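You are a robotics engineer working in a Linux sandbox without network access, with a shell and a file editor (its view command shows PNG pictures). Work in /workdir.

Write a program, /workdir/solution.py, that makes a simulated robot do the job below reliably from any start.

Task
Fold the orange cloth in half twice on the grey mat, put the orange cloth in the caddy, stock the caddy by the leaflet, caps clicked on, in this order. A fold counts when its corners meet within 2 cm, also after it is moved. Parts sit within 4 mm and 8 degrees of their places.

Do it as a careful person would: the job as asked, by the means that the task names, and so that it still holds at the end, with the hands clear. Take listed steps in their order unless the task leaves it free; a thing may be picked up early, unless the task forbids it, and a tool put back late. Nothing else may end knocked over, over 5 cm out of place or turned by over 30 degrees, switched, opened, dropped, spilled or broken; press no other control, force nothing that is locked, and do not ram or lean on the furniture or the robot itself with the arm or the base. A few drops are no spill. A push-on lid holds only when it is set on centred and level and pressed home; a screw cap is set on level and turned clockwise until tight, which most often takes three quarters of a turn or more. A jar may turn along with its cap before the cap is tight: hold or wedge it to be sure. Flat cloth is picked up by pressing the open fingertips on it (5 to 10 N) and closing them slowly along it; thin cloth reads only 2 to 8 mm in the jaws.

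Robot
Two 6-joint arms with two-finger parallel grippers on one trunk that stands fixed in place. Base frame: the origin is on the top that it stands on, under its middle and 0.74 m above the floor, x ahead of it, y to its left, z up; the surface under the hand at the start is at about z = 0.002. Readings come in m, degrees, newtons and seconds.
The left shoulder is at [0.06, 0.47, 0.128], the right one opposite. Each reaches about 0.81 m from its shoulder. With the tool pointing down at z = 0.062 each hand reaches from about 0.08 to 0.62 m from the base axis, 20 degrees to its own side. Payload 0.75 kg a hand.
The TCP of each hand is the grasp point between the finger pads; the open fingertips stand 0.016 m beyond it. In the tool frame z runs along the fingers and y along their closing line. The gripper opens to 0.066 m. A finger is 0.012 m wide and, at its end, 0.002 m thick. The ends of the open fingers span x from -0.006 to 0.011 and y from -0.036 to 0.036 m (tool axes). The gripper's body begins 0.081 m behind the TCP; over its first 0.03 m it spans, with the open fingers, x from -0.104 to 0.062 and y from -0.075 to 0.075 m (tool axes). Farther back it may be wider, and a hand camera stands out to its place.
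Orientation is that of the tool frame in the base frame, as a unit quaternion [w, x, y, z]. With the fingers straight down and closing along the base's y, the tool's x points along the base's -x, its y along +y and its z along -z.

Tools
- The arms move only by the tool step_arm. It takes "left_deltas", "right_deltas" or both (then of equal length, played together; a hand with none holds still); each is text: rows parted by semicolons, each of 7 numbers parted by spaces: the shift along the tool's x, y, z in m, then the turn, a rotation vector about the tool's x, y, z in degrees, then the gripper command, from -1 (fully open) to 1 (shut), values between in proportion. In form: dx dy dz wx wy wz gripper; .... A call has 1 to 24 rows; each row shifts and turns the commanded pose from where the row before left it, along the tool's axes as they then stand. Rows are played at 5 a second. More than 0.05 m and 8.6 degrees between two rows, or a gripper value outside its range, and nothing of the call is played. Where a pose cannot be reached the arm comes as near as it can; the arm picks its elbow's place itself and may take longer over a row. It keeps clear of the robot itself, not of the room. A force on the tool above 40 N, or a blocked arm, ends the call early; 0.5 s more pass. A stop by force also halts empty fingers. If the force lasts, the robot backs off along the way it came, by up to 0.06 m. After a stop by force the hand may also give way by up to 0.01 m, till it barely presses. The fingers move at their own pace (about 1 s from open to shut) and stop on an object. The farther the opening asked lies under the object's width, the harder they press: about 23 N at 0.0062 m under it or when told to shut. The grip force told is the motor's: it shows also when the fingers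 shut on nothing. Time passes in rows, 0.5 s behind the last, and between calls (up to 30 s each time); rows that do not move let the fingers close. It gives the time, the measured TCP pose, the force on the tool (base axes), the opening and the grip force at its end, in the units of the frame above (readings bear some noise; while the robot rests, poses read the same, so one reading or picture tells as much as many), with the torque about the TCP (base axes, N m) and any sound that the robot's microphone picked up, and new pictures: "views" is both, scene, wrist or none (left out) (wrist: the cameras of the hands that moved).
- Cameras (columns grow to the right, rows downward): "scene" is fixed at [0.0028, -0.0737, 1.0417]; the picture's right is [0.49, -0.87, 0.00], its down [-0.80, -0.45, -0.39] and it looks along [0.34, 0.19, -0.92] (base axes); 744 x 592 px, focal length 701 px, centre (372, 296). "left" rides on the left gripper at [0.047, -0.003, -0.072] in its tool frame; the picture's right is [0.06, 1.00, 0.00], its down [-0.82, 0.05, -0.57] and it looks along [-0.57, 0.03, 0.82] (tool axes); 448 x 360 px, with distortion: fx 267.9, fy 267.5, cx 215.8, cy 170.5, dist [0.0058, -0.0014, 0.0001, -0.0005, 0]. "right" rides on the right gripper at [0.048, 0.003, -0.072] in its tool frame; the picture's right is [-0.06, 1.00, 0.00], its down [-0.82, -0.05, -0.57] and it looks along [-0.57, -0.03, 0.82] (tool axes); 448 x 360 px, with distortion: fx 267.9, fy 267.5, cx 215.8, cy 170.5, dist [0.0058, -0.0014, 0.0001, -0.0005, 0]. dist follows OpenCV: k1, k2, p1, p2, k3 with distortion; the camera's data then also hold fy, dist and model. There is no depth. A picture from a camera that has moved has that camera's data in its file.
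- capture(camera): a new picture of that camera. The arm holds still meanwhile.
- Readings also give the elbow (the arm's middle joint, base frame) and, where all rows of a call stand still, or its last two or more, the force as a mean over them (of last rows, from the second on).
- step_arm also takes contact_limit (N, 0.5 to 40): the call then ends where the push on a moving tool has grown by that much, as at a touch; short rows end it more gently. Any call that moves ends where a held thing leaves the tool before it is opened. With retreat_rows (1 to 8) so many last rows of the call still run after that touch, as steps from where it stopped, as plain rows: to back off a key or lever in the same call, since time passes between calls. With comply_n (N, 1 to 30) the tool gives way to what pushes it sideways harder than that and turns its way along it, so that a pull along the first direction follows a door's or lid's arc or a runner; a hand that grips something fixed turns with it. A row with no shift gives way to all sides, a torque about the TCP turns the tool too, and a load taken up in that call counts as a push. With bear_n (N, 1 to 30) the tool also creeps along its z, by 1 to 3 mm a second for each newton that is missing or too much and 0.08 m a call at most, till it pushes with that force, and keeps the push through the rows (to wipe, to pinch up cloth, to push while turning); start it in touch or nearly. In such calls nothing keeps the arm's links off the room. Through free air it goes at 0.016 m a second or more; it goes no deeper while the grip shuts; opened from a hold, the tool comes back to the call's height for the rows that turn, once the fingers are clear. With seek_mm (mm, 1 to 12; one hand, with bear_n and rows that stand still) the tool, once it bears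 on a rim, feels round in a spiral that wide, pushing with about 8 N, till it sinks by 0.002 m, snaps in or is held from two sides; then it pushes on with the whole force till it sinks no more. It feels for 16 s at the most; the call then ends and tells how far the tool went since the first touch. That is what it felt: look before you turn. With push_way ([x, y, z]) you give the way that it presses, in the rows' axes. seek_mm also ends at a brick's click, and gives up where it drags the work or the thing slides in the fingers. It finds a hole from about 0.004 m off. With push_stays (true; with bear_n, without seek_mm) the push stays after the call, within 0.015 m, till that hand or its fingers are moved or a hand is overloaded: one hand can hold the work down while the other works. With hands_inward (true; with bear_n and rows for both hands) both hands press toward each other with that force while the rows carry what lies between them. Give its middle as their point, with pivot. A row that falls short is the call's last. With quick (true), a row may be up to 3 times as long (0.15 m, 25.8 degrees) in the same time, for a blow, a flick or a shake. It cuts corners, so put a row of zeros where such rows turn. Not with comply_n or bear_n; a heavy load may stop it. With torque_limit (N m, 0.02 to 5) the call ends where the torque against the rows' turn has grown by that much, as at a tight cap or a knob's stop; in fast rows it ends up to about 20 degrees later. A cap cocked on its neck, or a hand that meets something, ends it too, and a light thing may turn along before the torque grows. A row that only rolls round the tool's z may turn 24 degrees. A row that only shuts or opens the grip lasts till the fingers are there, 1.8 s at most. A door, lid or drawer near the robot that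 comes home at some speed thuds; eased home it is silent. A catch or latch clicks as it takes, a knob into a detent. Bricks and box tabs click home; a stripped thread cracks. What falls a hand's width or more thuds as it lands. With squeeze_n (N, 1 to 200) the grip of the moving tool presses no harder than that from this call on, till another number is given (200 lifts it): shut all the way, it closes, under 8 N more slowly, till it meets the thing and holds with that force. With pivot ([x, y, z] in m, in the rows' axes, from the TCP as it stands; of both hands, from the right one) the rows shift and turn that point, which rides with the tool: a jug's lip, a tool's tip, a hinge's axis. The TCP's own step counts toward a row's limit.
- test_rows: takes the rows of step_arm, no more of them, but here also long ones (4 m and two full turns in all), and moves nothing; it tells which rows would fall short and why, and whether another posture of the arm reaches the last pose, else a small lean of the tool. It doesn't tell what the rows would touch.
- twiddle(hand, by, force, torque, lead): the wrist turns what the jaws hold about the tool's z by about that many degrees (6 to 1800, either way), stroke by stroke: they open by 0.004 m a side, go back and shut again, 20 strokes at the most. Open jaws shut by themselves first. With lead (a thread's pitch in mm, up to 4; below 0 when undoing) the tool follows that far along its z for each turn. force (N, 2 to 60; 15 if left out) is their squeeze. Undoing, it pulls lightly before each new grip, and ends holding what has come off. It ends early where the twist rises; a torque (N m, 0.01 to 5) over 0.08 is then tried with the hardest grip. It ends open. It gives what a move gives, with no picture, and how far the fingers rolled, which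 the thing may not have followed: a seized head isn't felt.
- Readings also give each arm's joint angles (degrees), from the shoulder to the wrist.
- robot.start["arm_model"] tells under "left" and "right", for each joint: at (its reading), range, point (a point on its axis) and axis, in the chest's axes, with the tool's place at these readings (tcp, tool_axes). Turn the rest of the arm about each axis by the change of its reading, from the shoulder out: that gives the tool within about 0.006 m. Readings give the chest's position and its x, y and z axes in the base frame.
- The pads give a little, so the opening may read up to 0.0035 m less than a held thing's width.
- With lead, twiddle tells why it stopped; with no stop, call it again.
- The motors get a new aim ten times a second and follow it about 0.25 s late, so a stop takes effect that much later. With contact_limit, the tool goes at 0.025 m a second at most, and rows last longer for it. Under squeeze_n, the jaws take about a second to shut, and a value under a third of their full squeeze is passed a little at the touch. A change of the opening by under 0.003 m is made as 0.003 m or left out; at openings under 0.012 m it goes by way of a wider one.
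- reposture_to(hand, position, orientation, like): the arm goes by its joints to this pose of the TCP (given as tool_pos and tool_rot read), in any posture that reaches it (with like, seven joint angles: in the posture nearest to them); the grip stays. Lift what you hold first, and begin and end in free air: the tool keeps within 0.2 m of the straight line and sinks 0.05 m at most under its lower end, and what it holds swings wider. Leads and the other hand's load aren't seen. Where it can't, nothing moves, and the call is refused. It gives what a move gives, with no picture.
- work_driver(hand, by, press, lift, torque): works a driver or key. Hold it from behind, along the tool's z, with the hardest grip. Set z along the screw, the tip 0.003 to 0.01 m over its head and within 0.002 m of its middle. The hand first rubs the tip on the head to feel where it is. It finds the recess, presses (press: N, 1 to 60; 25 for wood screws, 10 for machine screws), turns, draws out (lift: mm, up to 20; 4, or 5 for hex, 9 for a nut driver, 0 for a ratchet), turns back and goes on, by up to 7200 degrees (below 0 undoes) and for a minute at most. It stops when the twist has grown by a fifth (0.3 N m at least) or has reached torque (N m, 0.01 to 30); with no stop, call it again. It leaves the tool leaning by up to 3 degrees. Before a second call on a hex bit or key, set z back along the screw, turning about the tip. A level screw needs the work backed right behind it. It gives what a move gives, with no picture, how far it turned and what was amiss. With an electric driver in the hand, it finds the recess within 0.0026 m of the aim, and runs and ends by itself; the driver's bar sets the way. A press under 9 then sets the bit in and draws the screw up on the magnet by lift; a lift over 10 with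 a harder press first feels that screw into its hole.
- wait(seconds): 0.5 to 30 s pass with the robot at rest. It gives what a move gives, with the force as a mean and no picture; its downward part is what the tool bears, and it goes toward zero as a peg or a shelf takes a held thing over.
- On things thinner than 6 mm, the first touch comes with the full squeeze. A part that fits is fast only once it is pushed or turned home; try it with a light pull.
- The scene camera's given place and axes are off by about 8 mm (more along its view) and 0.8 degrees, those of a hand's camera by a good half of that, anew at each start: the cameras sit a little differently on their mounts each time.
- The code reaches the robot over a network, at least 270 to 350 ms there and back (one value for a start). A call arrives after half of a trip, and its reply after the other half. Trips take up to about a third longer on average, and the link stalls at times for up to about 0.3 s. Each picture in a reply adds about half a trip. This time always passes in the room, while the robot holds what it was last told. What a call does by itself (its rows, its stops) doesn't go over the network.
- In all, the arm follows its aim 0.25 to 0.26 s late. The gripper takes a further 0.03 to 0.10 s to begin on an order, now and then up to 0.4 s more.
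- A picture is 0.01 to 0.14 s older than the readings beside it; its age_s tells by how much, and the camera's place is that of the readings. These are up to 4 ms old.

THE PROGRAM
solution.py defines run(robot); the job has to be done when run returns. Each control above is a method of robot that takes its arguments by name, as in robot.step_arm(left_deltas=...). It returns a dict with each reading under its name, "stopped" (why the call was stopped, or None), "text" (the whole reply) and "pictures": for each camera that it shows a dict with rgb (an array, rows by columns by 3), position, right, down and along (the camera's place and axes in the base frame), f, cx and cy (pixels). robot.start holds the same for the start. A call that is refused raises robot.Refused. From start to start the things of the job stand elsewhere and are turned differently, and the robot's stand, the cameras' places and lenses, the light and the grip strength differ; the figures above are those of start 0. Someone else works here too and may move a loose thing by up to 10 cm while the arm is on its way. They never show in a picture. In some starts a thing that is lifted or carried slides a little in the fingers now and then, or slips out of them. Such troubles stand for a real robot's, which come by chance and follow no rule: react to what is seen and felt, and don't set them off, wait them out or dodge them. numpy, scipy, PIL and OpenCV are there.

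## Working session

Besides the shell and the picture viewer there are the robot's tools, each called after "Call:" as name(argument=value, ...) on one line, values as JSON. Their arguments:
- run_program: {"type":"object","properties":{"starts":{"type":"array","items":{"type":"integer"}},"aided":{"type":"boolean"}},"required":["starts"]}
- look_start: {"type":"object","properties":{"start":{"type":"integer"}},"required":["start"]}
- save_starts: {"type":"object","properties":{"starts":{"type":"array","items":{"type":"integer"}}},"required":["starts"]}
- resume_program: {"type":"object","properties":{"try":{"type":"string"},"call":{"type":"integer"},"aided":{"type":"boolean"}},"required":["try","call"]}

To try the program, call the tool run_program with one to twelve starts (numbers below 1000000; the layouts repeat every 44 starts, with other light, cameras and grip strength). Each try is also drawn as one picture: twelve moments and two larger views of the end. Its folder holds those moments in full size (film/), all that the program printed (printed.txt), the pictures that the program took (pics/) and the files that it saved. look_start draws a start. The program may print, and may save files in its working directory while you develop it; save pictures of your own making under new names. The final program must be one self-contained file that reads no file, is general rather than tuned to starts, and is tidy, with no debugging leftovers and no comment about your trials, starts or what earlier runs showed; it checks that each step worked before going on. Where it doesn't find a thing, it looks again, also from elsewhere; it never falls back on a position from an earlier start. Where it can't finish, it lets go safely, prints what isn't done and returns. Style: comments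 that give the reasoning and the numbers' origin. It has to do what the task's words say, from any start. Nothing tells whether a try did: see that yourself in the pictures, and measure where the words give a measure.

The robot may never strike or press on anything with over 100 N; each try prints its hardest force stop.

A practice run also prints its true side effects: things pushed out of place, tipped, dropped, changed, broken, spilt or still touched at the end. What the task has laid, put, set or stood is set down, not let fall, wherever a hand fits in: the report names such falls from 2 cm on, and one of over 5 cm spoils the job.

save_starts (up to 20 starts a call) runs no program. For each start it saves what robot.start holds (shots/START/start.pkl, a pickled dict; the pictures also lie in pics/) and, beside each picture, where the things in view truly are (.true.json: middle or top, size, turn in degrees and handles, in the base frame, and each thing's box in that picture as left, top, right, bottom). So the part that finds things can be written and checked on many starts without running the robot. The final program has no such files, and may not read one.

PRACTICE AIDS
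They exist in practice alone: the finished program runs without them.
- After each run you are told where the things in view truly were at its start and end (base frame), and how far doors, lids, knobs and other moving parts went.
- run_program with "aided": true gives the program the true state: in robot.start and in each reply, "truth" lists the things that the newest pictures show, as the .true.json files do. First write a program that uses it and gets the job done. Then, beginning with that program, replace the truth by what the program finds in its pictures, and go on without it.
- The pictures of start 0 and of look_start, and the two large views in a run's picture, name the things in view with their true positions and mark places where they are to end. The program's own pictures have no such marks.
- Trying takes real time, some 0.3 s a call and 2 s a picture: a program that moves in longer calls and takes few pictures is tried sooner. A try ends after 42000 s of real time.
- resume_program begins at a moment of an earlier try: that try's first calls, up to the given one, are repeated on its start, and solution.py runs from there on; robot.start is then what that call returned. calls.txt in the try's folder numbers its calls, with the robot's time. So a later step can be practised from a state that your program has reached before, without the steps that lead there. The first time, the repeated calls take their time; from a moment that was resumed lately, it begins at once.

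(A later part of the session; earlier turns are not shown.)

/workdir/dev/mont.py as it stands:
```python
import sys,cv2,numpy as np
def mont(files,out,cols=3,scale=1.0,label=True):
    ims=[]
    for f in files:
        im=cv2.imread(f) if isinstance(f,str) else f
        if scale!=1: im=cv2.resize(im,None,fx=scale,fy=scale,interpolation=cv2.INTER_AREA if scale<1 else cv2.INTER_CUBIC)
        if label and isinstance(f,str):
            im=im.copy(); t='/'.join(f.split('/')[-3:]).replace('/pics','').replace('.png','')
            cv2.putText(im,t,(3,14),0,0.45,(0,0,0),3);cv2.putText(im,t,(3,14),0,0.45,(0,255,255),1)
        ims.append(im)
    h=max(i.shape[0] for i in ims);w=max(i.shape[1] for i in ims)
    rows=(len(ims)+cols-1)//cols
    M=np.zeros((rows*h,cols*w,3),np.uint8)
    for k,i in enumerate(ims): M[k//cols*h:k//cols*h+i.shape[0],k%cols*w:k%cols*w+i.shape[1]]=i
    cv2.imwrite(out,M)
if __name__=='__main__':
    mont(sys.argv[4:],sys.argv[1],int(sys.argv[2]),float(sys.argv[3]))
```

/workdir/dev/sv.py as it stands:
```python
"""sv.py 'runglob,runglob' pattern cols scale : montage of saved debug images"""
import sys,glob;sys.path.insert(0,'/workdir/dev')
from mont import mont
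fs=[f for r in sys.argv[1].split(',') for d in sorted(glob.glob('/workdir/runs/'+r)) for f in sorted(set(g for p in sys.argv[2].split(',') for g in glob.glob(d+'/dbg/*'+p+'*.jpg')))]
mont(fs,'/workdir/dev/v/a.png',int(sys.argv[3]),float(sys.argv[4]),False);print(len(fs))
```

```bash
cd /workdir && cat src/g_fold.py
```

```text
# ---------------------------------------------------------------------------------------------
# Spreading and folding
# ---------------------------------------------------------------------------------------------

def spread(arms, room, sheet, handled):
    """Hang the cloth by two neighbouring corners and lay it out, so that it trails as it lay.

    Gives the way that it was laid, 1 for ahead and -1 for back, or 0 if no such corners are in reach.
    handled: where the last tries pinched it or left its held corners; others are tried first.
    """
    options = []
    for doubt, ends in sheet.hems():
        for (left, right), way in zip(itertools.permutations(ends), (-1, 1)):
            turn = abs(wrap(heading(left[0] - right[0]) - 90))
            again = [sum(norm(corner - p) < 0.03 for p in handled) for corner, _, _ in ends]
            if turn < 100:
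                options.append((doubt + turn / 10 + 30 * sum(again) + 150 * min(again), way, {"left": left, "right": right}))
    for doubt, way, corners in sorted((option for option in options if option[0] < 330), key=lambda option: option[0])[:6]:
        # The hem is held a little taut, and laid 0.02 beyond its place, which the tug takes back.
        ends = {side: work_place(room.world) + [way * (SIDE / 2 + 0.02), sign * (SIDE / 2 - 0.007), 0]
                for side, sign in zip(SHOULDER, (1, -1))}
        choices = {side: corner_choices(at_height(p, CLOTH_Z), along, across) for side, (p, along, across) in corners.items()}
        turns = {side: wrap(along - corners[side][1]) for side, along in zip(SHOULDER, (-90, 90))}
        plan = plan_laying(room, choices, PINCH, ends, turns, 90 - 90 * way, glide(SIDE - 0.03, 0.04))
        if plan:
            dbg_pair(doubt, corners, way)  #DBG
            if take(arms, sheet, plan[0], PINCH):
                lay(arms, plan, 0.034)
                handled[:] = ends.values()
            else:
                handled += [corner for corner, _, _ in corners.values()]
            return way
    return 0


def toss(arms, room, sheet, count):
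    """Hang the cloth by one point and draw it out over the mat, which turns other corners up.

    Each time another point and another way are tried first. The left hand, which alone reaches into
    the caddy, gets only half as far across the mat.
    """
    points = [sheet.rim[k] + toward(inward) * 0.03 for _, k, inward in sheet.peaks()[:4]] + [sheet.middle]
    for (side, share), way, p in itertools.product((("right", 1), ("left", 0.5)), np.roll([-60, 70, -90, 40], -count),
                                                   np.roll(points, -count, 0)):
        choices = [(0, at_height(p, CLOTH_Z), (yaw, lean, 0)) for yaw in range(-180, 180, 20) for lean in LEANS]
        end = work_place(room.world) + toward(way) * (SIDE * share - 0.15)
        stops = [(back * share, z) for back, z in glide(SIDE, 0)]
        plan = plan_laying(room, {side: choices}, PINCH, {side: end}, {side: 0}, way, stops)
        if plan:
            dbg("## toss", side)  #DBG
            travel(arms, PARKED)
            if take(arms, sheet, plan[0], PINCH):
                lay(arms, plan, 0.034)
            return
    raise Trouble("the cloth lies out of reach")


def tug(arms, room, sheet, way):
    """Draw the cloth by two corners ahead (way 1) or back (-1); that unrolls the hem which trails.

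    Shut fingertips do it by friction, as a pinch would roll another hem. They also go apart till
    the hem between them is taut. Says whether the corners are in reach.
    """
    frame = sheet.taut().frame(0)
    outward = {"left": 90 - 45 * way, "right": 45 * way - 90}
    corners = {side: sheet.nearest(frame[k] + toward(outward[side]) * 0.02)
               for side, k in zip(SHOULDER, (0, 3) if way > 0 else (1, 2))}
    across = corners["left"] - corners["right"]
    # Friction bends the soft arms toward each other, by 0.016 on the way out and 0.002 on the way back.
    apart = unit(across) * (np.clip(SIDE + 0.005 - norm(across), 0, 0.03) + (0.016 if way > 0 else 0.002)) / 2
    stance = best_stance(room, {side: [(0, at_height(p - toward(outward[side]) * 0.016, CLOTH_Z), (yaw, lean, 0))
                                       for yaw in range(0, 360, 20) for lean in LEANS]
                                for side, p in corners.items()}, 0, (0, 0.05))
    dbg_plan([stance])  #DBG
    if stance and come_down(arms, sheet, stance, 0):
        # The stroke takes them 0.02 past the work place, which keeps them short of the parts.
        ahead = work_place(room.world)[0] - np.mean([p[0] for p in corners.values()])
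        stroke = np.clip(SIDE / 2 + 0.02 + way * ahead, 0.025, 0.065)
        tracks = arms.track({side: [shifted(arms, side, toward(0) * way * stroke + apart * sign)]
                             for side, sign in zip(SHOULDER, (1, -1))}, 0.008)
        arms.play({side: [(arms.joints(side), 0)] * 4 + track + track[-1:] for side, track in tracks.items()}, bear_n=4)
        rise(arms, stance)
    return bool(stance)


def untuck(arms, room, sheet):
    """Roll out a small corner that stays tucked under: it sticks to the mat when the cloth on it is rubbed inward.

    Gives the way that it was rubbed, as spread() does, so that the next tug takes the wave out.
    """
    frame, gaps = sheet.taut().frame(0), sheet.taut().shape(0)[1]
    corner = frame[gaps.argmax()]
    inward = unit(frame.mean(0) - corner)
    tip = at_height(corner + inward * (gaps.max() + 0.007), CLOTH_Z)
    stance = best_stance(room, {"right": [(0, tip, (yaw, lean, 0)) for yaw in range(0, 360, 20) for lean in LEANS]}, 0, (0, 0.05))
    dbg("## untuck", round(gaps.max() * 1e3), bool(stance))  #DBG
    if stance and come_down(arms, sheet, stance, 0):
        for force in (5, 8):
            rub(arms, "right", stance["right"], 0, force, inward * 0.025)
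    return np.sign(inward[0])


def press_corner(arms, room, sheet):
    """Pat the far left corner flat, from the inside outward. It ends at the bottom, where a curl would not show."""
    corner, near, _, right = sheet.taut().frame(0)
    ways = unit(np.array([right, near]) - corner)
    stance = best_stance(room, {"left": [(0, at_height(corner + 0.016 * ways.sum(0), CLOTH_Z), (yaw, lean, 0))
                                         for yaw in range(0, 360, 15) for lean in LEANS]}, 0.012, (0, 0.05))
    if stance:
        travel(arms, {"right": PARKED["right"], **raised(stance, 0.05)})
        for insets in ((0.026, 0.026), (0.01, 0.026), (0.026, 0.01), (0.01, 0.01)):
            rub(arms, "left", (corner + insets @ ways, stance["left"][1]), 0.012, 8)


def strip_places(world):
    """Frames where the strip may be laid, the best first.

    Both hands have to reach its far end, so it lies as far left as it may: on the mat, and with
    room for a hand's open finger between its crease and the caddy.
    """
    mat = world.pose("mat")[0]
    edge = mat[1] + MAT_HALF[0] - 0.006
    for way, less in sorted(itertools.product((84, 78, 90, 72, 96), np.arange(0, 0.06, 0.008)),
                            key=lambda option: abs(option[0] - 83) + 400 * option[1]):
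        length, width = toward(way - 90) * SIDE, toward(way) * (SIDE / 2 + 0.005)
        frame = np.array([width, 0 * width, length, length + width])
        ahead = mat[0] - MAT_HALF[1] + 0.016 - frame[:, 0].min()
        left = min(edge - frame[:, 1].max(), min(0.015, caddy_side(world) - 0.068) - frame[3, 1])
        yield frame + [ahead, left - less, MAT_TOP]


def fold_first(arms, room, sheet):
    """Both ends of the crease to be are pinched, so that the cloth hangs doubled, and it is laid down so."""
    frame = sheet.taut().frame(0)
    # The near half comes to lie on top, and would come out 0.004 too long if pinched at the middle.
    points = {side: (frame[near] + frame[far]) / 2 + unit(frame[near] - frame[far]) * 0.002
              for side, near, far in (("left", 1, 0), ("right", 2, 3))}
    choices = {}
    for side, other in itertools.permutations(points):
        inward = heading(points[other] - points[side])
        edge = sheet.edge(points[side] + toward(inward) * 0.05, inward + 180)
        choices[side] = edge_choices(at_height(edge, CLOTH_Z), inward)
    line = choices["left"][0][1] - choices["right"][0][1]
    for strip in strip_places(room.world):
        along, across = strip_axes(strip)
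        if not all(plan_second(room, strip + [0.004, off, 0]) for off in (0.006, -0.006)):
            continue
        turn = wrap(heading(along) - heading(line))
        middle = (strip[0] + strip[3]) / 2 - across * 0.015     # the crease falls beyond the fingers
        ends = {side: middle + sign * along * norm(line) / 2 for side, sign in zip(SHOULDER, (1, -1))}
        plan = plan_laying(room, choices, PINCH, ends, dict.fromkeys(SHOULDER, turn), heading(across), glide(SIDE / 2, 0.05))
        if plan:
            dbg("## way", round(heading(across)), (strip[[0, 3], :2] * 1e3).round().astype(int).tolist())  #DBG
            if take(arms, sheet, plan[0], PINCH, at_hems=True):
                lay(arms, plan)
            return
    raise Trouble("there is no room to fold the cloth")


# The hands stop short of the near end by as much cloth as lies in and round their fingers.
SHORT = {"left": 0.048, "right": 0.034}
WALL_INSET = 0.009      # the wall's foot lies inside the diagonal by about the radius of its bend
CLAMP = 0.06            # jaws wide enough to come down on both sides of a wall that sags
FIRM_HOLD = 0.00215     # the jaws read 0.002 or less if they have only the rim of the lower layer
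CLAMP_Z = 0.016         # low enough to catch the lower layer, and clear of the two that stay on the mat


def strip_axes(frame):
    """Along the strip toward the robot, and across it from the hems to the crease."""
    near_crease, near_hems, far_hems, far_crease = frame
    return unit(near_hems - far_hems + near_crease - far_crease), unit(near_crease - near_hems + far_crease - far_hems)


def inner_finger(place):
    """Where the left hand's nip holds the upper layer."""
    tip, (yaw, _, _) = place
    return tip + toward(yaw - 90) * NIP / 2


def plan_page(room, frame, nipped):
    """Routes on which the hands turn the strip's far half over like a page, or None.

    The right one banks, so that what it holds is nearly turned over, and the left one tilts away
    from it as the parts leave room. The stops follow an arc whose radius is half the strip's length.
    """
    def usable(side, pose):
        return reachable(side, *pose) and room.clearance(pose, 0.04) > 0.012

    def beside(other, back, z, ahead):
        tip = at_height(frame[0] - across * 0.012 - along * (back + (inner_finger(nipped) - frame[3]) @ along - 0.01), z)
        ahead += max(0, nipped[1][1] - 20)    # righted by more, the hand would curl the flap's end back
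        tilts = sorted(itertools.product(range(0, 41, 8), range(2, 45, 8)), key=lambda t: 2 * t[0] + abs(t[1] - 35))
        poses = (tip_pose(tip, (heading(-along), ahead - less, -tilt)) for less, tilt in tilts)
        return next((pose for pose in poses if usable("left", pose) and hands_gap({"left": pose, "right": other}) > 0.012), None)

    along, across = strip_axes(frame)
    for bank, lean in ((40, 0), (36, 5), (30, 10)):
        right = [tip_pose(at_height(frame[1] + across * 0.015 - along * back, z), (heading(across), lean + more, -bank * share))
                 for back, z, more, share in ((0.21, 0.06, 28, -0.25), (0.16, 0.088, 24, 0), (0.115, 0.085, 18, 0.35),
                                              (0.07, 0.055, 6, 0.85), (SHORT["right"] + 0.005, 0.03, 0, 1),
                                              (SHORT["right"], 0.016, 0, 1))]
        if all(usable("right", pose) for pose in right):
            left = [beside(other, *stop) for other, stop in zip(right, (
                (0.185, 0.074, 15), (0.15, 0.083, 8), (0.11, 0.08, 0), (0.07, 0.054, -4),
                (SHORT["left"] + 0.005, 0.031, -5), (SHORT["left"], 0.02, -5)))]
            if all(left):
                return {"left": left, "right": right}
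    return None


def clamp_angles(frame):
    """The right hand's angles at the wall, or None. Each degree off the diagonal gains it 0.002 of reach."""
    diagonal = unit(sum(strip_axes(frame)))
    options = ((heading(diagonal) - off, 35, 10) for off in (0, 3, 6, 9, 12))
    return next((angles for angles in options
                 if reachable("right", *tip_pose(frame[2] + diagonal * 0.03, angles), margin=3)), None)


def plan_second(room, frame):
    """The left hand's stance at the far end of the crease, and the routes of plan_page(); or None."""
    along, across = strip_axes(frame)
    # The crease is a loop about 0.01 high, which the views from the hems' side show 0.004 too far out.
    choices = [(2 * off + 1000 * inset + 2 * abs(bank - 15), frame[3] + along * inset - across * 0.004, (heading(-along) - off, lean, -bank))
               for inset in (0.014, 0.022) for off in (0, 10, 20, 30) for lean in range(0, 46, 5) for bank in (0, 5, 10, 15)]
    stance = best_stance(room, {"left": choices}, NIP, (0, 0.05))
    page = stance and clamp_angles(frame) and plan_page(room, frame, stance["left"])
    dbg_second(stance, page)  #DBG
    return page and (stance, page)


def crease_shift(frame, view, tip):
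    """The shift that puts the nip's middle 0.003 outside the crease, as a close view has it.

    From 0.008 outside it misses; inside, the outer finger sweeps one layer over the other.
    """
    (along, across), outward = strip_axes(frame), np.arange(-0.011, 0.007, 0.0005)
    points = at_height(tip, 0.006) + np.linspace(-0.006, 0.006, 5)[:, None, None] * along + outward[:, None] * across
    cloth = sample(view.orange(), view.pixels(points), 0, False) > 0
    dbg("crease", (np.where(cloth, outward, outward[0]).max(1) * 1e3).round(1).tolist())  #DBG
    return across * (np.median(np.where(cloth, outward, outward[0]).max(1)) + 0.003)


def wall_route(frame, stance, turned):
    """The left hand's arc about the diagonal from the far hems' corner, till the cloth stands upright."""
    along, across = strip_axes(frame)
    diagonal, outward = unit(along + across), unit(across - along)
    tip = inner_finger(stance) + along * 0.005
    foot = frame[2] + diagonal * ((tip - frame[2]) @ diagonal) - outward * WALL_INSET
    radius = (tip - foot) @ outward - 0.008     # the cloth bends round rather than sharply
    route = [tip_pose(at_height(tip, 0.018), stance[1])]
    for angle, (_, R) in zip(np.radians(np.linspace(25, 89, 5)), between("left", route[0], turned, np.linspace(0.2, 1, 5))):
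        route.append((foot + radius * (outward * np.cos(angle) + UP * np.sin(angle)) - R @ TIP, R))
    return route


def clamp_wall(arms, frame):
    """Lower the right hand's jaws round the wall near its foot, and shut them. Says whether they hold two layers.

    They bank, so that the outer finger gets under a lower layer that has hardly risen, and the
    inner one stays off what lies on the mat, which it would drag along.
    """
    along, across = strip_axes(frame)
    diagonal, foot = unit(along + across), frame[2] + unit(along - across) * WALL_INSET
    for inset in (0.03, 0.038):     # farther along the diagonal, the wall is higher
        outside, stance = ({"right": (foot + diagonal * way, clamp_angles(frame))} for way in (0.006, inset))
        arms.jaws["right"] = CLAMP
        arms.move("right", drawn_in("right", raised(outside, 0.07)["right"], 28), rest=1)
        arms.move("right", raised(stance, CLAMP_Z + 0.014)["right"], step=0.01, rest=1)
        arms.settle(raised(stance, CLAMP_Z + 0.008), 0.002, 2)
        arms.move("right", raised(stance, CLAMP_Z)["right"], rest=1)
        dbg_snap(arms, "down"); dbg_rel(arms, "down")  #DBG
        shut_shifting(arms, "right", unit(along - across) * 0.007)
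        dbg("pinch", arms.opening("left"), arms.opening("right")); dbg_rel(arms, "shut")  #DBG
        if arms.opening("right") > FIRM_HOLD:
            return True
        arms.set_jaws({"right": CLAMP}, rows=2)
    rise(arms, ["right"], 0.15)
    return False


def fold_second(arms, room, sheet):
    """A pinch takes only the layer on top. So the left hand lifts the far end by the crease, till it
    stands like a wall along a diagonal; there the right hand can take both layers by their faces."""
    frame = sheet.frame(FOLD_WAY) + UP * MAT_TOP
    along, across = strip_axes(frame)
    dbg_rel(arms, "start", heading(across))  #DBG
    plan = plan_second(room, frame)
    if not plan:
        raise Trouble("the strip lies out of reach")
    stance, page = plan
    dbg_plan([stance])  #DBG
    arms.jaws["right"] = CLAMP
    travel(arms, {"right": aloft("right", tip_pose(frame[2], (heading(along + across), 35, 0)))})
    stance = come_down(arms, sheet, stance, NIP, 0.007, functools.partial(crease_shift, frame))
    if not stance:
        return
    dbg_more(arms, "astride", "left")  #DBG
    if not nip(arms, "left", toward(stance["left"][1][0] - 90)):
        return let_go(arms, stance)
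    dbg_more(arms, "nipped", "left")  #DBG
    wall = wall_route(frame, stance["left"], page["left"][0])
    arms.move("left", wall[0], rest=1)
    arms.move("left", *wall[1:], step=0.01, rest=1)
    dbg_more(arms, "wall", "left")  #DBG
    if not (holds_cloth(arms, "left") and clamp_wall(arms, frame)):
        arms.move("left", *wall[-2::-1], step=0.01)
        return let_go(arms, stance)
    arms.move_all({side: route[:-1] for side, route in page.items()}, step=0.012, rest=1)
    arms.move_all({side: route[-1:] for side, route in page.items()}, step=0.006, rest=1)
    dbg_rel(arms, "low"); dbg_snap(arms, "low"); dbg("pinch", [arms.opening(s) for s in SHOULDER], arms.tip("right")[2].round(4))  #DBG

    dbg_more(arms, "low", "left"); dbg_leg(arms, 1)  #DBG
    # The flap's end stands up in the left hand. That lets go first, so that the end can't topple back.
    arms.set_jaws({"left": NIP}, rows=2)
    rise(arms, ["left"], 0.12)
    dbg_snap(arms, "one"); dbg_leg(arms, 2)  #DBG
    # Half-open jaws would drag the flap along. They open wide, with the lower finger staying where it is.
    arms.set_jaws({"right": 0.012})
    track = arms.track({"right": [shifted(arms, "right", unit(UP - along) * 0.013)]}, 0.0045)["right"]
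    arms.play({"right": [(joints, opening) for (joints, _), opening in zip(track + track[-1:], np.linspace(0.012, 0.04, len(track) + 1))]})
    dbg_more(arms, "o40", "left")  #DBG
    arms.move("right", *(shifted(arms, "right", along * way + UP * z) for way, z in ((0.03, 0), (0.035, 0.03), (0.02, 0.06))), step=0.01)
    dbg_rel(arms, "laid")  #DBG
    square_up(arms, room, sheet.edge(frame[1] + across * 0.02 - along * 0.03, heading(along)) - across * 0.02, along, across)


def end_edges(view, corner, along, across):
    """How far the outline and the top layer lie back from the strip's near corner, beside the hems.

    Seen aslant from that end, a layer's edge is a step from the shade under it to its lit top. The
    top layer's is the farthest, and lies about 0.012 high; the outline lies 0.005 high.
    """
    inward, back = np.arange(-0.02, 0.058, 0.001), np.arange(-0.022, 0.045, 0.0005)
    pixels = view.pixels(at_height(corner, 0.012) + inward[:, None, None] * across - back[:, None] * along)
    cloth = ndimage.binary_fill_holes(sample(view.orange(), pixels, 0, False) > 0)
    rows = np.argmax(cloth[:, back > 0.02].mean(1) > 0.9) + np.arange(3, 38)
    if rows[-1] >= len(inward):
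        raise Trouble("the second fold has no corner")
    light, cloth, pixels = ndimage.gaussian_filter(sample(view.light, pixels), (1, 0.5))[rows], cloth[rows], pixels[rows]
    steps = (light[:, 5:] - light[:, :-5] > 0.16) & cloth[:, 5:]
    outline = np.median((corner - view.on_plane(pixels[np.arange(17), cloth[:17].argmax(1)], 0.005)) @ along)
    tops = np.where(steps, back[:-5], -np.inf).max(1)
    tops = tops[tops > outline + 0.004]
    # Where the hem arches up it seems to lie farther back, so its nearer stretches count.
    return outline, np.percentile(tops, 25) if len(tops) > 0.3 * len(rows) else outline


def square_up(arms, room, corner, along, across):
    """Pat the flap's corner down, and draw the flap on till its two layers lie evenly about those under it.

    Letting go scatters it by 0.006, and cloth can only be pulled; that is why it was laid short.
    """
    travel(arms, {"left": PARKED["left"]})
    rub(arms, "right", (corner + unit(across - along) * 0.018, (heading(across - along), 0, 0)), 0.016, 5)
    dbg_rel(arms, "patted")  #DBG
    poses = (looking_at(corner + (across - along) * 0.009, heading(-along) + turn, 10, 0.045) for turn in (0, 15, 30, 45))
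    pose = next((pose for pose in poses if reachable("right", *pose) and room.clearance(pose, FULL_OPENING) > 0.012), None)
    if not pose:
        raise Trouble("the second fold cannot be seen")
    for strokes_left in range(4, -1, -1):
        arms.jaws["right"] = FULL_OPENING
        outline, top = end_edges(*arms.look({"right": pose}), corner, along, across)
        lack = (outline + top) / 2 - 0.002
        dbg("pinch edges %.1f %.1f" % (outline * 1e3, top * 1e3)); dbg_snap(arms, "edges")  #DBG
        if lack < 0.001 or not strokes_left:
            break
        # The soft arm's first 0.003 go into taking up the friction.
        place = corner + across * 0.026 - along * (top + 0.022), (heading(across) - 45, 0, 0)
        rub(arms, "right", place, 0, 2, along * (1.3 * lack + 0.003))
        dbg_rel(arms, "stroked")  #DBG
    if top - outline > 0.016:
        raise Trouble("the corners of the second fold do not meet")


FURROWS = 700       # a smooth packet shows up to 500 square mm of dark lines, a tangled one 800 and more


def flaws(sheet, way, length, width):
    """How far the sides are off a rectangle's, and how far its corners lie off the outline."""
    sides, gaps = sheet.shape(way)
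    return sides - [length, width, length, width], gaps


def is_flat(sheet, slack=0.005, nick=0.0):
    # The bridged outline reads 0.005 large, and its corners lie up to 0.006 beyond the cloth's.
    sides, gaps = flaws(sheet.taut(), 0, SIDE + 0.005, SIDE + 0.005)
    return sheet.area > 0.99 - 2 * slack and max(*np.abs(sides), *gaps - nick) < 0.009 + slack


def is_strip(sheet):
    sides, gaps = flaws(sheet, FOLD_WAY, SIDE / 2 + 0.003, SIDE)
    # A wave in the hidden layer draws its end in; smooth strips taper by 0.011 at most.
    return (0.48 < sheet.area < 0.57 and np.abs(sides - [0, 0.004, 0, 0.004]).max() < 0.018 and gaps.max() < 0.017
            and abs(sides[0] - sides[2]) < 0.015)


def is_packet(sheet):
    sides, gaps = flaws(sheet, FOLD_WAY, SIDE / 2, SIDE / 2)
    # A tangled flap draws the second crease in, and layers that lie askew leave a notch at the free corner.
    return (0.252 < sheet.area < 0.3 and np.abs(sides).max() < 0.022 and gaps.max() < 0.014 and gaps[1] < 0.011
            and sheet.furrows() < FURROWS)


def flatten(arms, room, count):
    """Spread and tug the cloth till it lies flat and square. Gives it as it then lies."""
    way, areas, handled, nicked, pressed = 0, [], [], itertools.cycle((False, True)), False
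    for rounds in range(30):
        sheet = look_at_cloth(arms)
        dbg_look(arms, sheet, 0)  #DBG
        if pressed and is_flat(sheet):
            return sheet
        # Each spreading adds creases, so the demands ease as the rounds go by.
        pressed = is_flat(sheet, min(0.0004 * rounds, 0.005))
        if pressed:
            press_corner(arms, room, sheet)
            continue
        # Tugs go to and fro, the first against the way it was laid, as long as two of them gain anything.
        areas.append(sheet.area)
        if way and sheet.area > 0.86 and (len(areas) < 4 or len(areas) < 6 and areas[-1] > areas[-3] + 0.015):
            way = -way
            if tug(arms, room, sheet, way):
                continue
        # A cut corner mostly comes out with one more spreading.
        stubborn = is_flat(sheet, nick=0.008) and next(nicked)
        way, areas = untuck(arms, room, sheet) if stubborn else spread(arms, room, sheet, handled), []
        if not way:
            toss(arms, room, sheet, next(count))
    raise Trouble("the cloth could not be spread")


def is_stowed(sheet, world):
    """Whether it lies within the tray's walls, still smooth, square and about a quarter of the cloth in size."""
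    beyond = np.abs(world.own("caddy", sheet.rim) - TRAY_MIDDLE)[:, :2] - TRAY_HALF
    dbg("beyond", beyond.max(0))  #DBG
    notch = sheet.shape(FOLD_WAY)[1][1]
    return beyond.max() < 0.02 and 0.19 < sheet.area < 0.31 and notch < 0.016 and sheet.furrows() < FURROWS


DRAW_Z = 0.06       # the corner is drawn this high: over the tray's wall, with the rest still trailing


def stow(arms, room, sheet):
    """Draw the packet over the tray's wall by the corner where both creases meet.

    Hung up it would curl into a cone, in which the layers part; trailing low they keep together.
    It meets the wall corner first, so that its sides ride up, and swings in line inside the tray.
    """
    _, free, _, closed = sheet.frame(FOLD_WAY)
    trail, tray = heading(closed - free), room.world.point("caddy", TRAY_MIDDLE)
    inward = 90 + wrap(heading(room.world.pose("caddy")[1][:, 0]), 90)
    # The inner finger stands on four layers. Banked, the outer one still reaches the mat and takes them all.
    # Turned off the diagonal, it takes a poorer hold but needs less room beside the caddy.
    choices = [(5 * abs(off), at_height(closed - toward(trail) * 0.018, MAT_TOP), (trail + off + 90 * flip, lean, 9 * flip))
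               for flip in (1, -1) for off in (0, -9, -18, -27, -36) for lean in LEANS]
    stops = [at_height(closed - toward(trail) * 0.03, DRAW_Z)]
    # The path crosses the tray 8 degrees past its diagonal, as the packet lags, and ends in its far corner.
    stops += [at_height(tray + rot_z(inward - 37) @ [ahead, left, 0], z) for ahead, left, z in (
        (-0.13, 0, DRAW_Z), (-0.06, 0.003, DRAW_Z), (0, 0.006, 0.055), (0.045, 0.009, 0.04), (0.08, 0.011, 0.016))]
    for stance in good_stances(room, {"left": choices}, WIDE_NIP, (0, 0.05)):
        plan, lag = [stance], trail
        for before, tip in zip([stops[0], *stops], stops):
            # The wrist follows the packet, which swings in like a trailer on a bar of 0.12.
            step = at_height(tip - before, 0)
            lag += wrap(heading(step) - lag) * (1 - np.exp(-norm(step) / 0.12))
            plan.append(plan[-1] and carried(room, plan[-1], {"left": tip}, {"left": stance["left"][1][0] + lag - trail}))
        dbg_plan(plan)  #DBG
        if plan[-1]:
            break
    else:
        raise Trouble("there is no way to draw the cloth into the caddy")
    travel(arms, {"right": PARKED["right"]})
    if come_down(arms, sheet, stance, WIDE_NIP, 0.009):
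        yaw, _, bank = stance["left"][1]
        if nip(arms, "left", toward(yaw + 90 * np.sign(bank)), 5):
            dbg("pinch", arms.opening("left"))  #DBG
            for place in plan[1:]:
                arms.move("left", tip_pose(*place["left"]), step=0.01)
                dbg_trail(arms)  #DBG
        let_go(arms, stance)


def carry_out(arms, room, sheet, step, ready, done):
    """Take a step, again if it left the cloth as it was. Gives the cloth as it then lies."""
    for _ in range(3):
        step(arms, room, sheet)
        sheet = look_at_cloth(arms, step is stow)
        dbg_look(arms, sheet, [fold_first, fold_second, stow].index(step) + 1)  #DBG
        if done(sheet):
            return sheet
        if not ready(sheet):
            break
    raise Trouble("the cloth does not lie as it should")


def fold_and_stow(arms, room):
    """Each step starts from what a look finds; after a poor one the cloth is spread out again."""
    count = itertools.count()
    for tries_left in range(4, -1, -1):
        sheet = flatten(arms, room, count)
        try:
            sheet = carry_out(arms, room, sheet, fold_first, is_flat, is_strip)
            sheet = carry_out(arms, room, sheet, fold_second, is_strip, is_packet)
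            return carry_out(arms, room, sheet, stow, is_packet, lambda stowed: is_stowed(stowed, room.world))
        except Trouble as reason:
            dbg("## STOP", reason)  #DBG
            if not tries_left:
                raise
            toss(arms, room, look_at_cloth(arms), next(count))
```

```bash
cd /workdir && for s in 190 196 200 198 202; do echo "== $s"; grep -E "^(cloth|sheet|ends|lack|edges|stroke|## (strip|packet|tray))" runs/184_start$s/dbg.txt | awk '/## strip/{f=1} f' | head -22 | cut -c1-200; done
```

```text
== 190
## strip
cloth [[207, -200, 10], [479, -222, 3], [485, -218, 3], [208, -199, 3]] 0.51 0.013 sides [  7 273   7 278] diag [279 272]
sheet strip 0.528 [140, 284, 145, 282] [1, 3, 8, 0] MIS 7 unseen 0 fur 0
## packet
cloth [[202, -200, 8], [211, -192, 20], [204, -185, 19], [207, -200, 3]] 0.26 0.02 sides [ 7 17 10 22] diag [19 19]
sheet packet 0.269 [145, 142, 145, 141] [1, 4, 4, 5] MIS 22 unseen 0 fur 598
## tray
cloth [[323, 48, 13], [329, 60, 23], [326, 62, 24], [324, 46, 7]] 0.25 0.029 sides [ 6 17  4 23] diag [18 22]
sheet tray 0.251 [143, 142, 128, 141] [4, 3, 2, 2] MIS 23 unseen 0 fur 0
== 196
## strip
cloth [[479, -179, 3], [469, -167, 5], [203, -148, 4], [209, -147, 20]] 0.51 0.02 sides [272  16 267  17] diag [278 261]
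sheet strip 0.530 [141, 283, 144, 285] [3, 5, 5, 1] MIS 17 unseen 0 fur 0
## packet
cloth [[199, -151, 8], [220, -149, 9], [203, -147, 3], [204, -150, 6]] 0.26 0.032 sides [ 5 21 18  4] diag [ 8 16]
sheet packet 0.275 [147, 143, 141, 148] [4, 2, 4, 2] MIS 21 unseen 0 fur 0
## tray
cloth [[316, 79, 17], [337, 80, 15], [320, 79, 8], [321, 77, 14]] 0.26 0.03 sides [ 6 21 18  6] diag [10 16]
sheet tray 0.266 [153, 148, 130, 145] [10, 7, 4, 8] MIS 21 unseen 0 fur 0
== 200
## strip
cloth [[477, -124, 9], [479, -121, 9], [203, -97, 3], [207, -96, 6]] 0.5 0.015 sides [271   4 277   5] diag [275 273]
sheet strip 0.528 [143, 282, 142, 285] [2, 5, 3, 2] MIS 5 unseen 0 fur 3
## packet
cloth [[202, -115, 4], [204, -116, 5], [203, -97, 3], [196, -96, 4]] 0.27 0.018 sides [20  2 19  7] diag [18 22]
sheet packet 0.288 [164, 141, 141, 155] [26, 4, 3, 1] MIS 21 unseen 0 fur 0
cloth [[300, -176, 12], [341, -160, 18], [241, -61, 7], [270, -31, 15]] 0.29 0.035 sides [148  44 141  43] diag [129 148]
sheet laid 0.299 [166, 108, 213, 118] [5, 12, 5, 2]  unseen 0 fur 223
cloth [[446, -176, 3], [259, -274, 13], [250, -178, 3], [430, -232, 3]] 0.35 0.033 sides [ 58 211  97 188] diag [195 177]
sheet laid 0.361 [239, 141, 208, 81] [6, 1, 4, 16]  unseen 0 fur 509
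cloth [[376, -243, 7], [310, -107, 13], [209, 74, 12], [417, -53, 3]] 0.47 0.041 sides [194 151 207 244] diag [358 120]
sheet laid 0.487 [74, 297, 225, 175] [0, 45, 17, 33]  unseen 0 fur 893
cloth [[236, -267, 6], [273, -21, 19], [493, -15, 3], [473, -238, 3]] 0.85 0.029 sides [239 250 221 224] diag [361 295]
sheet laid 0.892 [257, 260, 268, 278] [4, 17, 2, 35]  unseen 0 fur 234
cloth [[187, -277, 3], [222, -13, 17], [487, -36, 3], [433, -263, 3]] 0.94 0.02 sides [247 266 266 234] diag [385 327]
sheet laid 0.958 [276, 274, 277, 275] [10, 2, 2, 36]  unseen 0 fur 1
cloth [[211, -281, 3], [245, -16, 18], [513, -33, 3], [448, -272, 3]] 0.94 0.018 sides [237 268 269 247] diag [391 327]
sheet laid 0.965 [280, 275, 263, 280] [5, 4, 2, 28]  unseen 0 fur 0
cloth [[185, -278, 3], [216, -10, 19], [485, -29, 3], [437, -278, 3]] 0.97 0.019 sides [252 270 270 254] diag [390 347]
sheet laid 0.991 [279, 280, 273, 279] [4, 3, 2, 23]  unseen 0 fur 0
cloth [[203, -273, 4], [240, -10, 18], [509, -29, 3], [450, -285, 3]] 0.95 0.018 sides [248 267 270 262] diag [392 347]
sheet laid 0.975 [279, 275, 263, 282] [5, 2, 2, 13]  unseen 0 fur 1017
== 198
## strip
cloth [[206, -96, 4], [473, -120, 3], [491, -100, 4], [212, -91, 3]] 0.52 0.022 sides [  8 268  27 279] diag [285 263]
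sheet strip 0.546 [139, 292, 153, 282] [3, 8, 16, 2] MIS 26 unseen 0 fur 191
## packet
cloth [[200, -95, 3], [224, -103, 15], [206, -88, 12], [212, -91, 3]] 0.27 0.022 sides [13 28 24 11] diag [13 21]
sheet packet 0.288 [152, 148, 158, 138] [4, 16, 8, 1] MIS 28 unseen 0 fur 128
cloth [[320, -156, 4], [345, -142, 5], [343, -159, 8], [330, -143, 10]] 0.2 0.031 sides [17 29 17 21] diag [24 16]
sheet laid 0.206 [149, 100, 142, 114] [4, 9, 5, 0]  unseen 0 fur 0
cloth [[369, -124, 17], [252, -240, 15], [244, -237, 6], [191, 4, 10]] 0.38 0.036 sides [220 165  12 247] diag [169 251]
sheet laid 0.397 [243, 110, 211, 285] [4, 7, 0, 59]  unseen 0 fur 3071
cloth [[505, -250, 3], [254, -213, 15], [254, 18, 12], [511, -33, 11]] 0.81 0.033 sides [217 253 231 262] diag [367 313]
sheet laid 0.870 [234, 259, 270, 262] [2, 7, 11, 5]  unseen 0 fur 1543
cloth [[454, -257, 3], [195, -228, 16], [205, 35, 3], [477, 5, 25]] 0.97 0.025 sides [264 261 264 275] diag [385 365]
sheet laid 1.002 [270, 277, 274, 284] [0, 1, 5, 4]  unseen 0 fur 106
cloth [[454, -257, 3], [195, -228, 16], [206, 35, 3], [482, 11, 3]] 0.97 0.016 sides [269 261 264 277] diag [384 373]
sheet laid 0.998 [270, 278, 274, 282] [8, 1, 5, 3]  unseen 0 fur 109
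## strip
cloth [[495, -98, 10], [477, -115, 18], [212, -97, 5], [221, -99, 3]] 0.5 0.023 sides [274  26 266   9] diag [283 257]
sheet strip 0.539 [140, 289, 150, 282] [1, 3, 13, 2] MIS 26 unseen 0 fur 0
## packet
cloth [[494, -95, 9], [474, -110, 13], [212, -97, 5], [221, -99, 3]] 0.5 0.022 sides [273  25 262   9] diag [282 253]
sheet packet 0.534 [141, 293, 154, 274] [1, 4, 18, 11] MIS 282 unseen 0 fur 0
== 202
## strip
cloth [[479, -121, 7], [479, -121, 5], [202, -94, 3], [206, -94, 5]] 0.51 0.012 sides [274   2 278   4] diag [278 274]
sheet strip 0.532 [142, 283, 144, 285] [2, 3, 4, 2] MIS 4 unseen 0 fur 3
## packet
cloth [[208, -105, 8], [212, -106, 11], [203, -94, 3], [205, -94, 5]] 0.27 0.017 sides [12  5 18  3] diag [13 16]
sheet packet 0.275 [153, 140, 139, 146] [8, 2, 4, 2] MIS 17 unseen 0 fur 0
## tray
cloth [[398, 132, 12], [405, 132, 14], [394, 137, 5], [393, 137, 7]] 0.26 0.024 sides [ 9  7 15  2] diag [ 9 15]
sheet tray 0.265 [149, 137, 137, 146] [6, 5, 1, 5] MIS 15 unseen 0 fur 0
```

```bash
cd /workdir && for s in 190 192 193 194 196 197 199 200 202 204 207; do echo "== $s"; grep -E "^(pinch edges|rel (laid|patted|stroked))|^(laid|patted|stroked)" runs/184_start$s/dbg.txt | head -12 | cut -c1-160; done; grep -n "def dbg_rel" -A12 dev/hook.py
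```

```text
== 190
laid with [0.0022, 0.0026] [[-5.8, 3.1, 1.5], [-6.6, 0.8, 2.1]]
laid with [0.0022, 0.0022] [[2.9, -10.1, -1.2], [-2.5, -1.1, 3.0]]
rel laid [[-4, -112, 36], [-17, -113, 40], [2, -139, 3], [5, -136, 10]]
rel patted [[-1, -110, 19], [-16, -115, 40], [2, -139, 3], [6, -135, 9]]
pinch edges 3.3 28.1
rel stroked [[-5, -136, 20], [-12, -144, 19], [3, -140, 3], [4, -145, 8]]
pinch edges -1.8 4.0
== 192
laid with [0.0019, 0.0019] [[-3.3, -2.4, 1.1], [0.3, 8.7, 1.4]]
laid with [0.0022, 0.0022] [[2.7, -8.5, 1.0], [-5.2, -5.6, 2.3]]
rel laid [[7, -129, 12], [11, -116, 13], [2, -139, 3], [5, -129, 5]]
rel patted [[8, -129, 10], [11, -116, 11], [2, -139, 3], [5, -129, 5]]
pinch edges 0.5 25.5
rel stroked [[8, -139, 7], [12, -130, 10], [2, -139, 3], [5, -136, 5]]
pinch edges 0.4 9.8
rel stroked [[8, -141, 7], [11, -132, 10], [2, -139, 3], [5, -136, 5]]
pinch edges 0.0 8.5
rel stroked [[8, -141, 7], [11, -133, 10], [2, -139, 3], [5, -136, 5]]
pinch edges 0.9 8.0
rel stroked [[7, -141, 7], [11, -134, 10], [2, -139, 3], [5, -136, 5]]
== 193
laid with [0.0021, 0.0024] [[-4.4, 3.1, 3.2], [-4.9, -1.0, 0.6]]
laid with [0.0024, 0.0024] [[-1.8, 4.7, -0.4], [-0.9, -0.2, 3.7]]
rel laid [[6, -125, 10], [9, -120, 12], [3, -138, 3], [5, -142, 5]]
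rel patted [[5, -125, 10], [9, -120, 11], [3, -138, 3], [5, -142, 5]]
pinch edges 3.4 19.5
rel stroked [[5, -132, 10], [7, -132, 12], [3, -138, 3], [6, -145, 5]]
pinch edges 1.1 11.0
rel stroked [[7, -136, 10], [7, -137, 11], [3, -138, 3], [6, -147, 4]]
pinch edges -1.5 6.3
== 194
laid with [0.0024, 0.0017] [[0.0, -10.0, 2.5], [-0.3, 8.9, 2.8]]
laid with [0.0024, 0.002] [[3.8, -8.3, 0.1], [-6.1, -6.1, 1.7]]
rel laid [[8, -125, 7], [10, -117, 8], [3, -139, 3], [5, -135, 10]]
rel patted [[8, -126, 6], [11, -117, 8], [3, -139, 3], [6, -136, 8]]
pinch edges -0.9 19.5
rel stroked [[8, -133, 8], [10, -126, 9], [3, -139, 3], [6, -137, 7]]
pinch edges -0.2 12.0
rel stroked [[8, -134, 8], [9, -128, 9], [3, -139, 3], [6, -137, 7]]
pinch edges -0.9 9.5
rel stroked [[8, -134, 8], [9, -128, 9], [3, -139, 3], [6, -137, 7]]
pinch edges -0.2 9.5
rel stroked [[8, -134, 8], [9, -129, 9], [3, -139, 3], [6, -137, 7]]
== 196
laid with [0.0017, 0.0022] [[-5.7, 7.3, 1.8], [-6.1, -0.7, 0.4]]
laid with [0.0017, 0.0022] [[0.0, 1.5, 0.9], [0.2, 1.6, 2.8]]
laid with [0.0022, 0.0022] [[-2.2, 7.9, 0.0], [-5.9, -5.3, 2.1]]
rel laid [[11, -134, 9], [4, -112, 10], [6, -133, 3], [8, -131, 8]]
rel patted [[11, -134, 8], [4, -112, 9], [6, -133, 3], [8, -131, 7]]
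pinch edges -0.5 9.0
rel stroked [[10, -136, 8], [4, -114, 9], [6, -133, 3], [8, -132, 7]]
pinch edges -0.5 7.4
rel stroked [[10, -137, 8], [6, -116, 9], [6, -133, 3], [8, -132, 6]]
pinch edges -1.1 4.5
== 197
laid with [0.0022, 0.0016] [[1.3, -13.5, 2.2], [0.7, 12.5, 3.1]]
laid with [0.0022, 0.0022] [[0.9, -1.4, 1.9], [-5.8, -7.8, 1.0]]
rel laid [[4, -125, 10], [7, -124, 14], [5, -139, 3], [3, -139, 5]]
rel patted [[5, -126, 9], [9, -125, 10], [5, -139, 3], [3, -139, 5]]
pinch edges 0.7 15.0
rel stroked [[5, -131, 9], [10, -130, 10], [5, -139, 3], [3, -139, 6]]
pinch edges 0.8 10.0
rel stroked [[5, -133, 9], [10, -133, 11], [5, -139, 3], [3, -140, 6]]
pinch edges 1.1 7.5
rel stroked [[6, -133, 9], [10, -134, 11], [5, -139, 3], [3, -140, 6]]
pinch edges 0.5 5.8
rel stroked [[6, -133, 9], [10, -134, 11], [5, -139, 3], [3, -140, 6]]
== 199
laid with [0.0021, 0.0023] [[-7.4, 6.2, 4.7], [-6.0, -1.5, 0.3]]
laid with [0.0023, 0.0023] [[-1.3, 7.3, 1.4], [-5.0, -6.1, 3.4]]
rel laid [[7, -132, 12], [11, -123, 11], [4, -139, 3], [6, -140, 4]]
rel patted [[7, -132, 11], [12, -123, 10], [4, -139, 3], [6, -140, 5]]
pinch edges 4.2 18.0
rel stroked [[7, -136, 11], [11, -134, 11], [4, -139, 3], [6, -141, 5]]
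pinch edges 3.6 9.3
rel stroked [[8, -138, 11], [11, -137, 11], [4, -139, 3], [6, -141, 5]]
pinch edges 3.2 8.5
rel stroked [[8, -141, 10], [12, -140, 11], [4, -139, 3], [6, -142, 5]]
pinch edges 2.1 7.0
rel stroked [[9, -142, 10], [11, -141, 11], [4, -139, 3], [6, -142, 5]]
== 200
laid with [0.0025, 0.0022] [[1.5, -13.3, 2.4], [0.6, 13.5, 1.8]]
laid with [0.0022, 0.0022] [[-1.5, 4.1, 1.2], [-5.3, -7.0, 1.9]]
rel laid [[18, -121, 9], [20, -115, 10], [5, -138, 3], [3, -135, 6]]
rel patted [[19, -121, 6], [21, -115, 6], [5, -138, 3], [3, -135, 6]]
pinch edges 18.7 18.7
rel stroked [[23, -137, 4], [24, -135, 5], [5, -138, 3], [5, -145, 4]]
pinch edges 0.8 0.8
laid with [0.0035] [[0.6, 0.9, 3.2]]
laid with [0.0, 0.003] [[8.5, -7.8, -0.7], [-6.5, -2.1, 0.8]]
laid with [0.0013, 0.0] [[0.0, -0.2, 2.2], [0.8, 1.2, 2.2]]
laid with [0.0022, 0.002] [[-6.1, 0.8, 1.7], [-6.5, 2.1, 0.9]]
laid with [0.0022, 0.0025] [[0.8, -3.6, 1.4], [0.3, 2.7, 2.5]]
== 202
laid with [0.0019, 0.0016] [[1.2, -7.8, 3.7], [1.0, 8.6, 1.9]]
laid with [0.0022, 0.0022] [[-1.1, 6.6, 0.0], [-5.6, -7.3, 1.0]]
rel laid [[12, -125, 13], [13, -117, 15], [4, -139, 3], [4, -135, 5]]
rel patted [[12, -126, 8], [15, -118, 10], [4, -139, 3], [4, -135, 5]]
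pinch edges -0.1 19.0
rel stroked [[14, -131, 8], [16, -127, 11], [4, -139, 3], [4, -137, 5]]
pinch edges 0.3 7.5
rel stroked [[14, -132, 8], [15, -128, 11], [4, -139, 3], [4, -137, 5]]
pinch edges -0.6 6.0
== 204
laid with [0.002, 0.002] [[0.5, -3.3, 3.0], [-6.0, 0.9, 1.4]]
laid with [0.002, 0.0024] [[4.0, -5.6, -2.0], [-5.9, -6.8, 1.3]]
rel laid [[6, -132, 15], [13, -122, 12], [6, -138, 3], [7, -138, 8]]
rel patted [[7, -132, 13], [13, -122, 11], [6, -138, 3], [7, -138, 6]]
pinch edges 4.0 17.0
rel stroked [[7, -138, 12], [12, -131, 12], [6, -138, 3], [7, -141, 5]]
pinch edges 2.3 9.5
rel stroked [[8, -139, 11], [12, -134, 12], [6, -138, 3], [7, -141, 5]]
pinch edges 2.8 8.5
rel stroked [[10, -143, 10], [15, -137, 11], [6, -138, 3], [7, -141, 4]]
pinch edges 1.5 6.5
rel stroked [[10, -143, 10], [15, -138, 11], [6, -138, 3], [7, -141, 4]]
== 207
laid with [0.0, 0.0023] [[-5.8, 6.5, 1.8], [-7.2, -3.2, 4.0]]
laid with [0.0021] [[-0.1, 1.0, 2.0]]
laid with [0.0021, 0.0036] [[0.8, -6.1, 1.7], [0.9, 6.0, 2.0]]
laid with [0.0017, 0.0] [[-7.1, 7.5, 0.1], [-6.5, -2.2, 0.7]]
laid with [0.0021, 0.0027] [[-1.0, -16.2, 0.0], [0.5, 23.2, 3.4]]
laid with [0.0021, 0.0023] [[2.1, -0.6, 11.2], [0.5, 3.2, 3.3]]
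laid with [0.0021, 0.0021] [[-0.3, -1.6, 3.2], [0.1, 0.6, 2.7]]
laid with [0.0021, 0.0023] [[0.6, -0.9, 2.5], [-5.2, -6.1, 1.4]]
rel laid [[4, -132, 10], [-10, -111, 10], [10, -129, 3], [8, -134, 9]]
rel patted [[6, -132, 8], [-11, -111, 8], [11, -129, 3], [9, -134, 6]]
pinch edges 4.8 19.5
rel stroked [[4, -136, 7], [-12, -130, 14], [11, -130, 3], [9, -136, 5]]
140:def dbg_rel(arms,tag,inward=None):
141-    """corners as upper 1, lower 1, lower 2, upper 2: outward, along, up"""
142-    if 'truth' not in LOG[0][1]:return
143-    arms.robot.capture(camera='scene');c=np.array(dbg_truth('orange cloth')['own_corners'])
144-    if inward is not None:REL['u']=-toward(inward)
145-    u=REL['u'];v=np.cross(UP,u)
146-    if tag=='start':
147-        a=[k for k in range(4) if c[k]@v>c.mean(0)@v];pairs=[(k,[j for j in((k+1)%4,(k-1)%4) if j not in a][0]) for k in a];pairs.sort(key=lambda p:-c[list(p),2].sum()-.3*(c[list(p)]@u).sum())
148-        if TOP[0] is not None:pairs.sort(key=lambda p:p[0] not in TOP[0])
149-        REL['k']=[pairs[0][0],pairs[1][0],pairs[1][1],pairs[0][1]]
150-    c=c[REL['k']]
151-    if inward is not None:REL['o']=c[1:3].mean(0)
152-    o=REL['o'];dbg('rel',tag,(np.c_[(c-o)@u,(c-o)@v,c[:,2]]*1e3).round().astype(int).tolist())
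```

```bash
cd /workdir && grep -E "^(cloth|sheet)" runs/184_start196/dbg.txt | tail -12 | cut -c1-170; ls runs/184_start196/dbg | grep -v P_ | tr '\n' ' '; python dev/sv.py '184*196' S_laid,S_strip,S_packet,S_tray,T_edges 6 .45
```

```text
cloth [[173, -284, 1], [422, -293, 3], [448, -33, 3], [174, -14, 14]] 0.97 0.023 sides [270 249 261 275] diag [372 373]
sheet laid 0.980 [284, 278, 259, 279] [6, 1, 1, 10]  unseen 85 fur 89
cloth [[210, -286, 3], [477, -299, 3], [507, -34, 5], [233, -13, 14]] 1.0 0.014 sides [274 267 267 275] diag [390 376]
sheet laid 1.022 [281, 279, 277, 282] [1, 1, 1, 7]  unseen 0 fur 0
cloth [[210, -286, 3], [477, -299, 3], [510, -37, 5], [236, -12, 14]] 1.0 0.014 sides [275 267 264 275] diag [390 375]
sheet laid 1.017 [281, 280, 276, 279] [1, 2, 2, 6]  unseen 0 fur 0
cloth [[479, -179, 3], [469, -167, 5], [203, -148, 4], [209, -147, 20]] 0.51 0.02 sides [272  16 267  17] diag [278 261]
sheet strip 0.530 [141, 283, 144, 285] [3, 5, 5, 1] MIS 17 unseen 0 fur 0
cloth [[199, -151, 8], [220, -149, 9], [203, -147, 3], [204, -150, 6]] 0.26 0.032 sides [ 5 21 18  4] diag [ 8 16]
sheet packet 0.275 [147, 143, 141, 148] [4, 2, 4, 2] MIS 21 unseen 0 fur 0
cloth [[316, 79, 17], [337, 80, 15], [320, 79, 8], [321, 77, 14]] 0.26 0.03 sides [ 6 21 18  6] diag [10 16]
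sheet tray 0.266 [153, 148, 130, 145] [10, 7, 4, 8] MIS 21 unseen 0 fur 0
028_S_laid.jpg 049_S_laid.jpg 060_S_laid.jpg 088_S_laid.jpg 098_S_laid.jpg 129_S_laid.jpg 149_S_strip.jpg 165_T_down.jpg 174_T_low.jpg 177_T_one.jpg 190_T_edges.jpg 199_T_edges.jpg 208_T_edges.jpg 212_S_packet.jpg 233_S_tray.jpg 12
```

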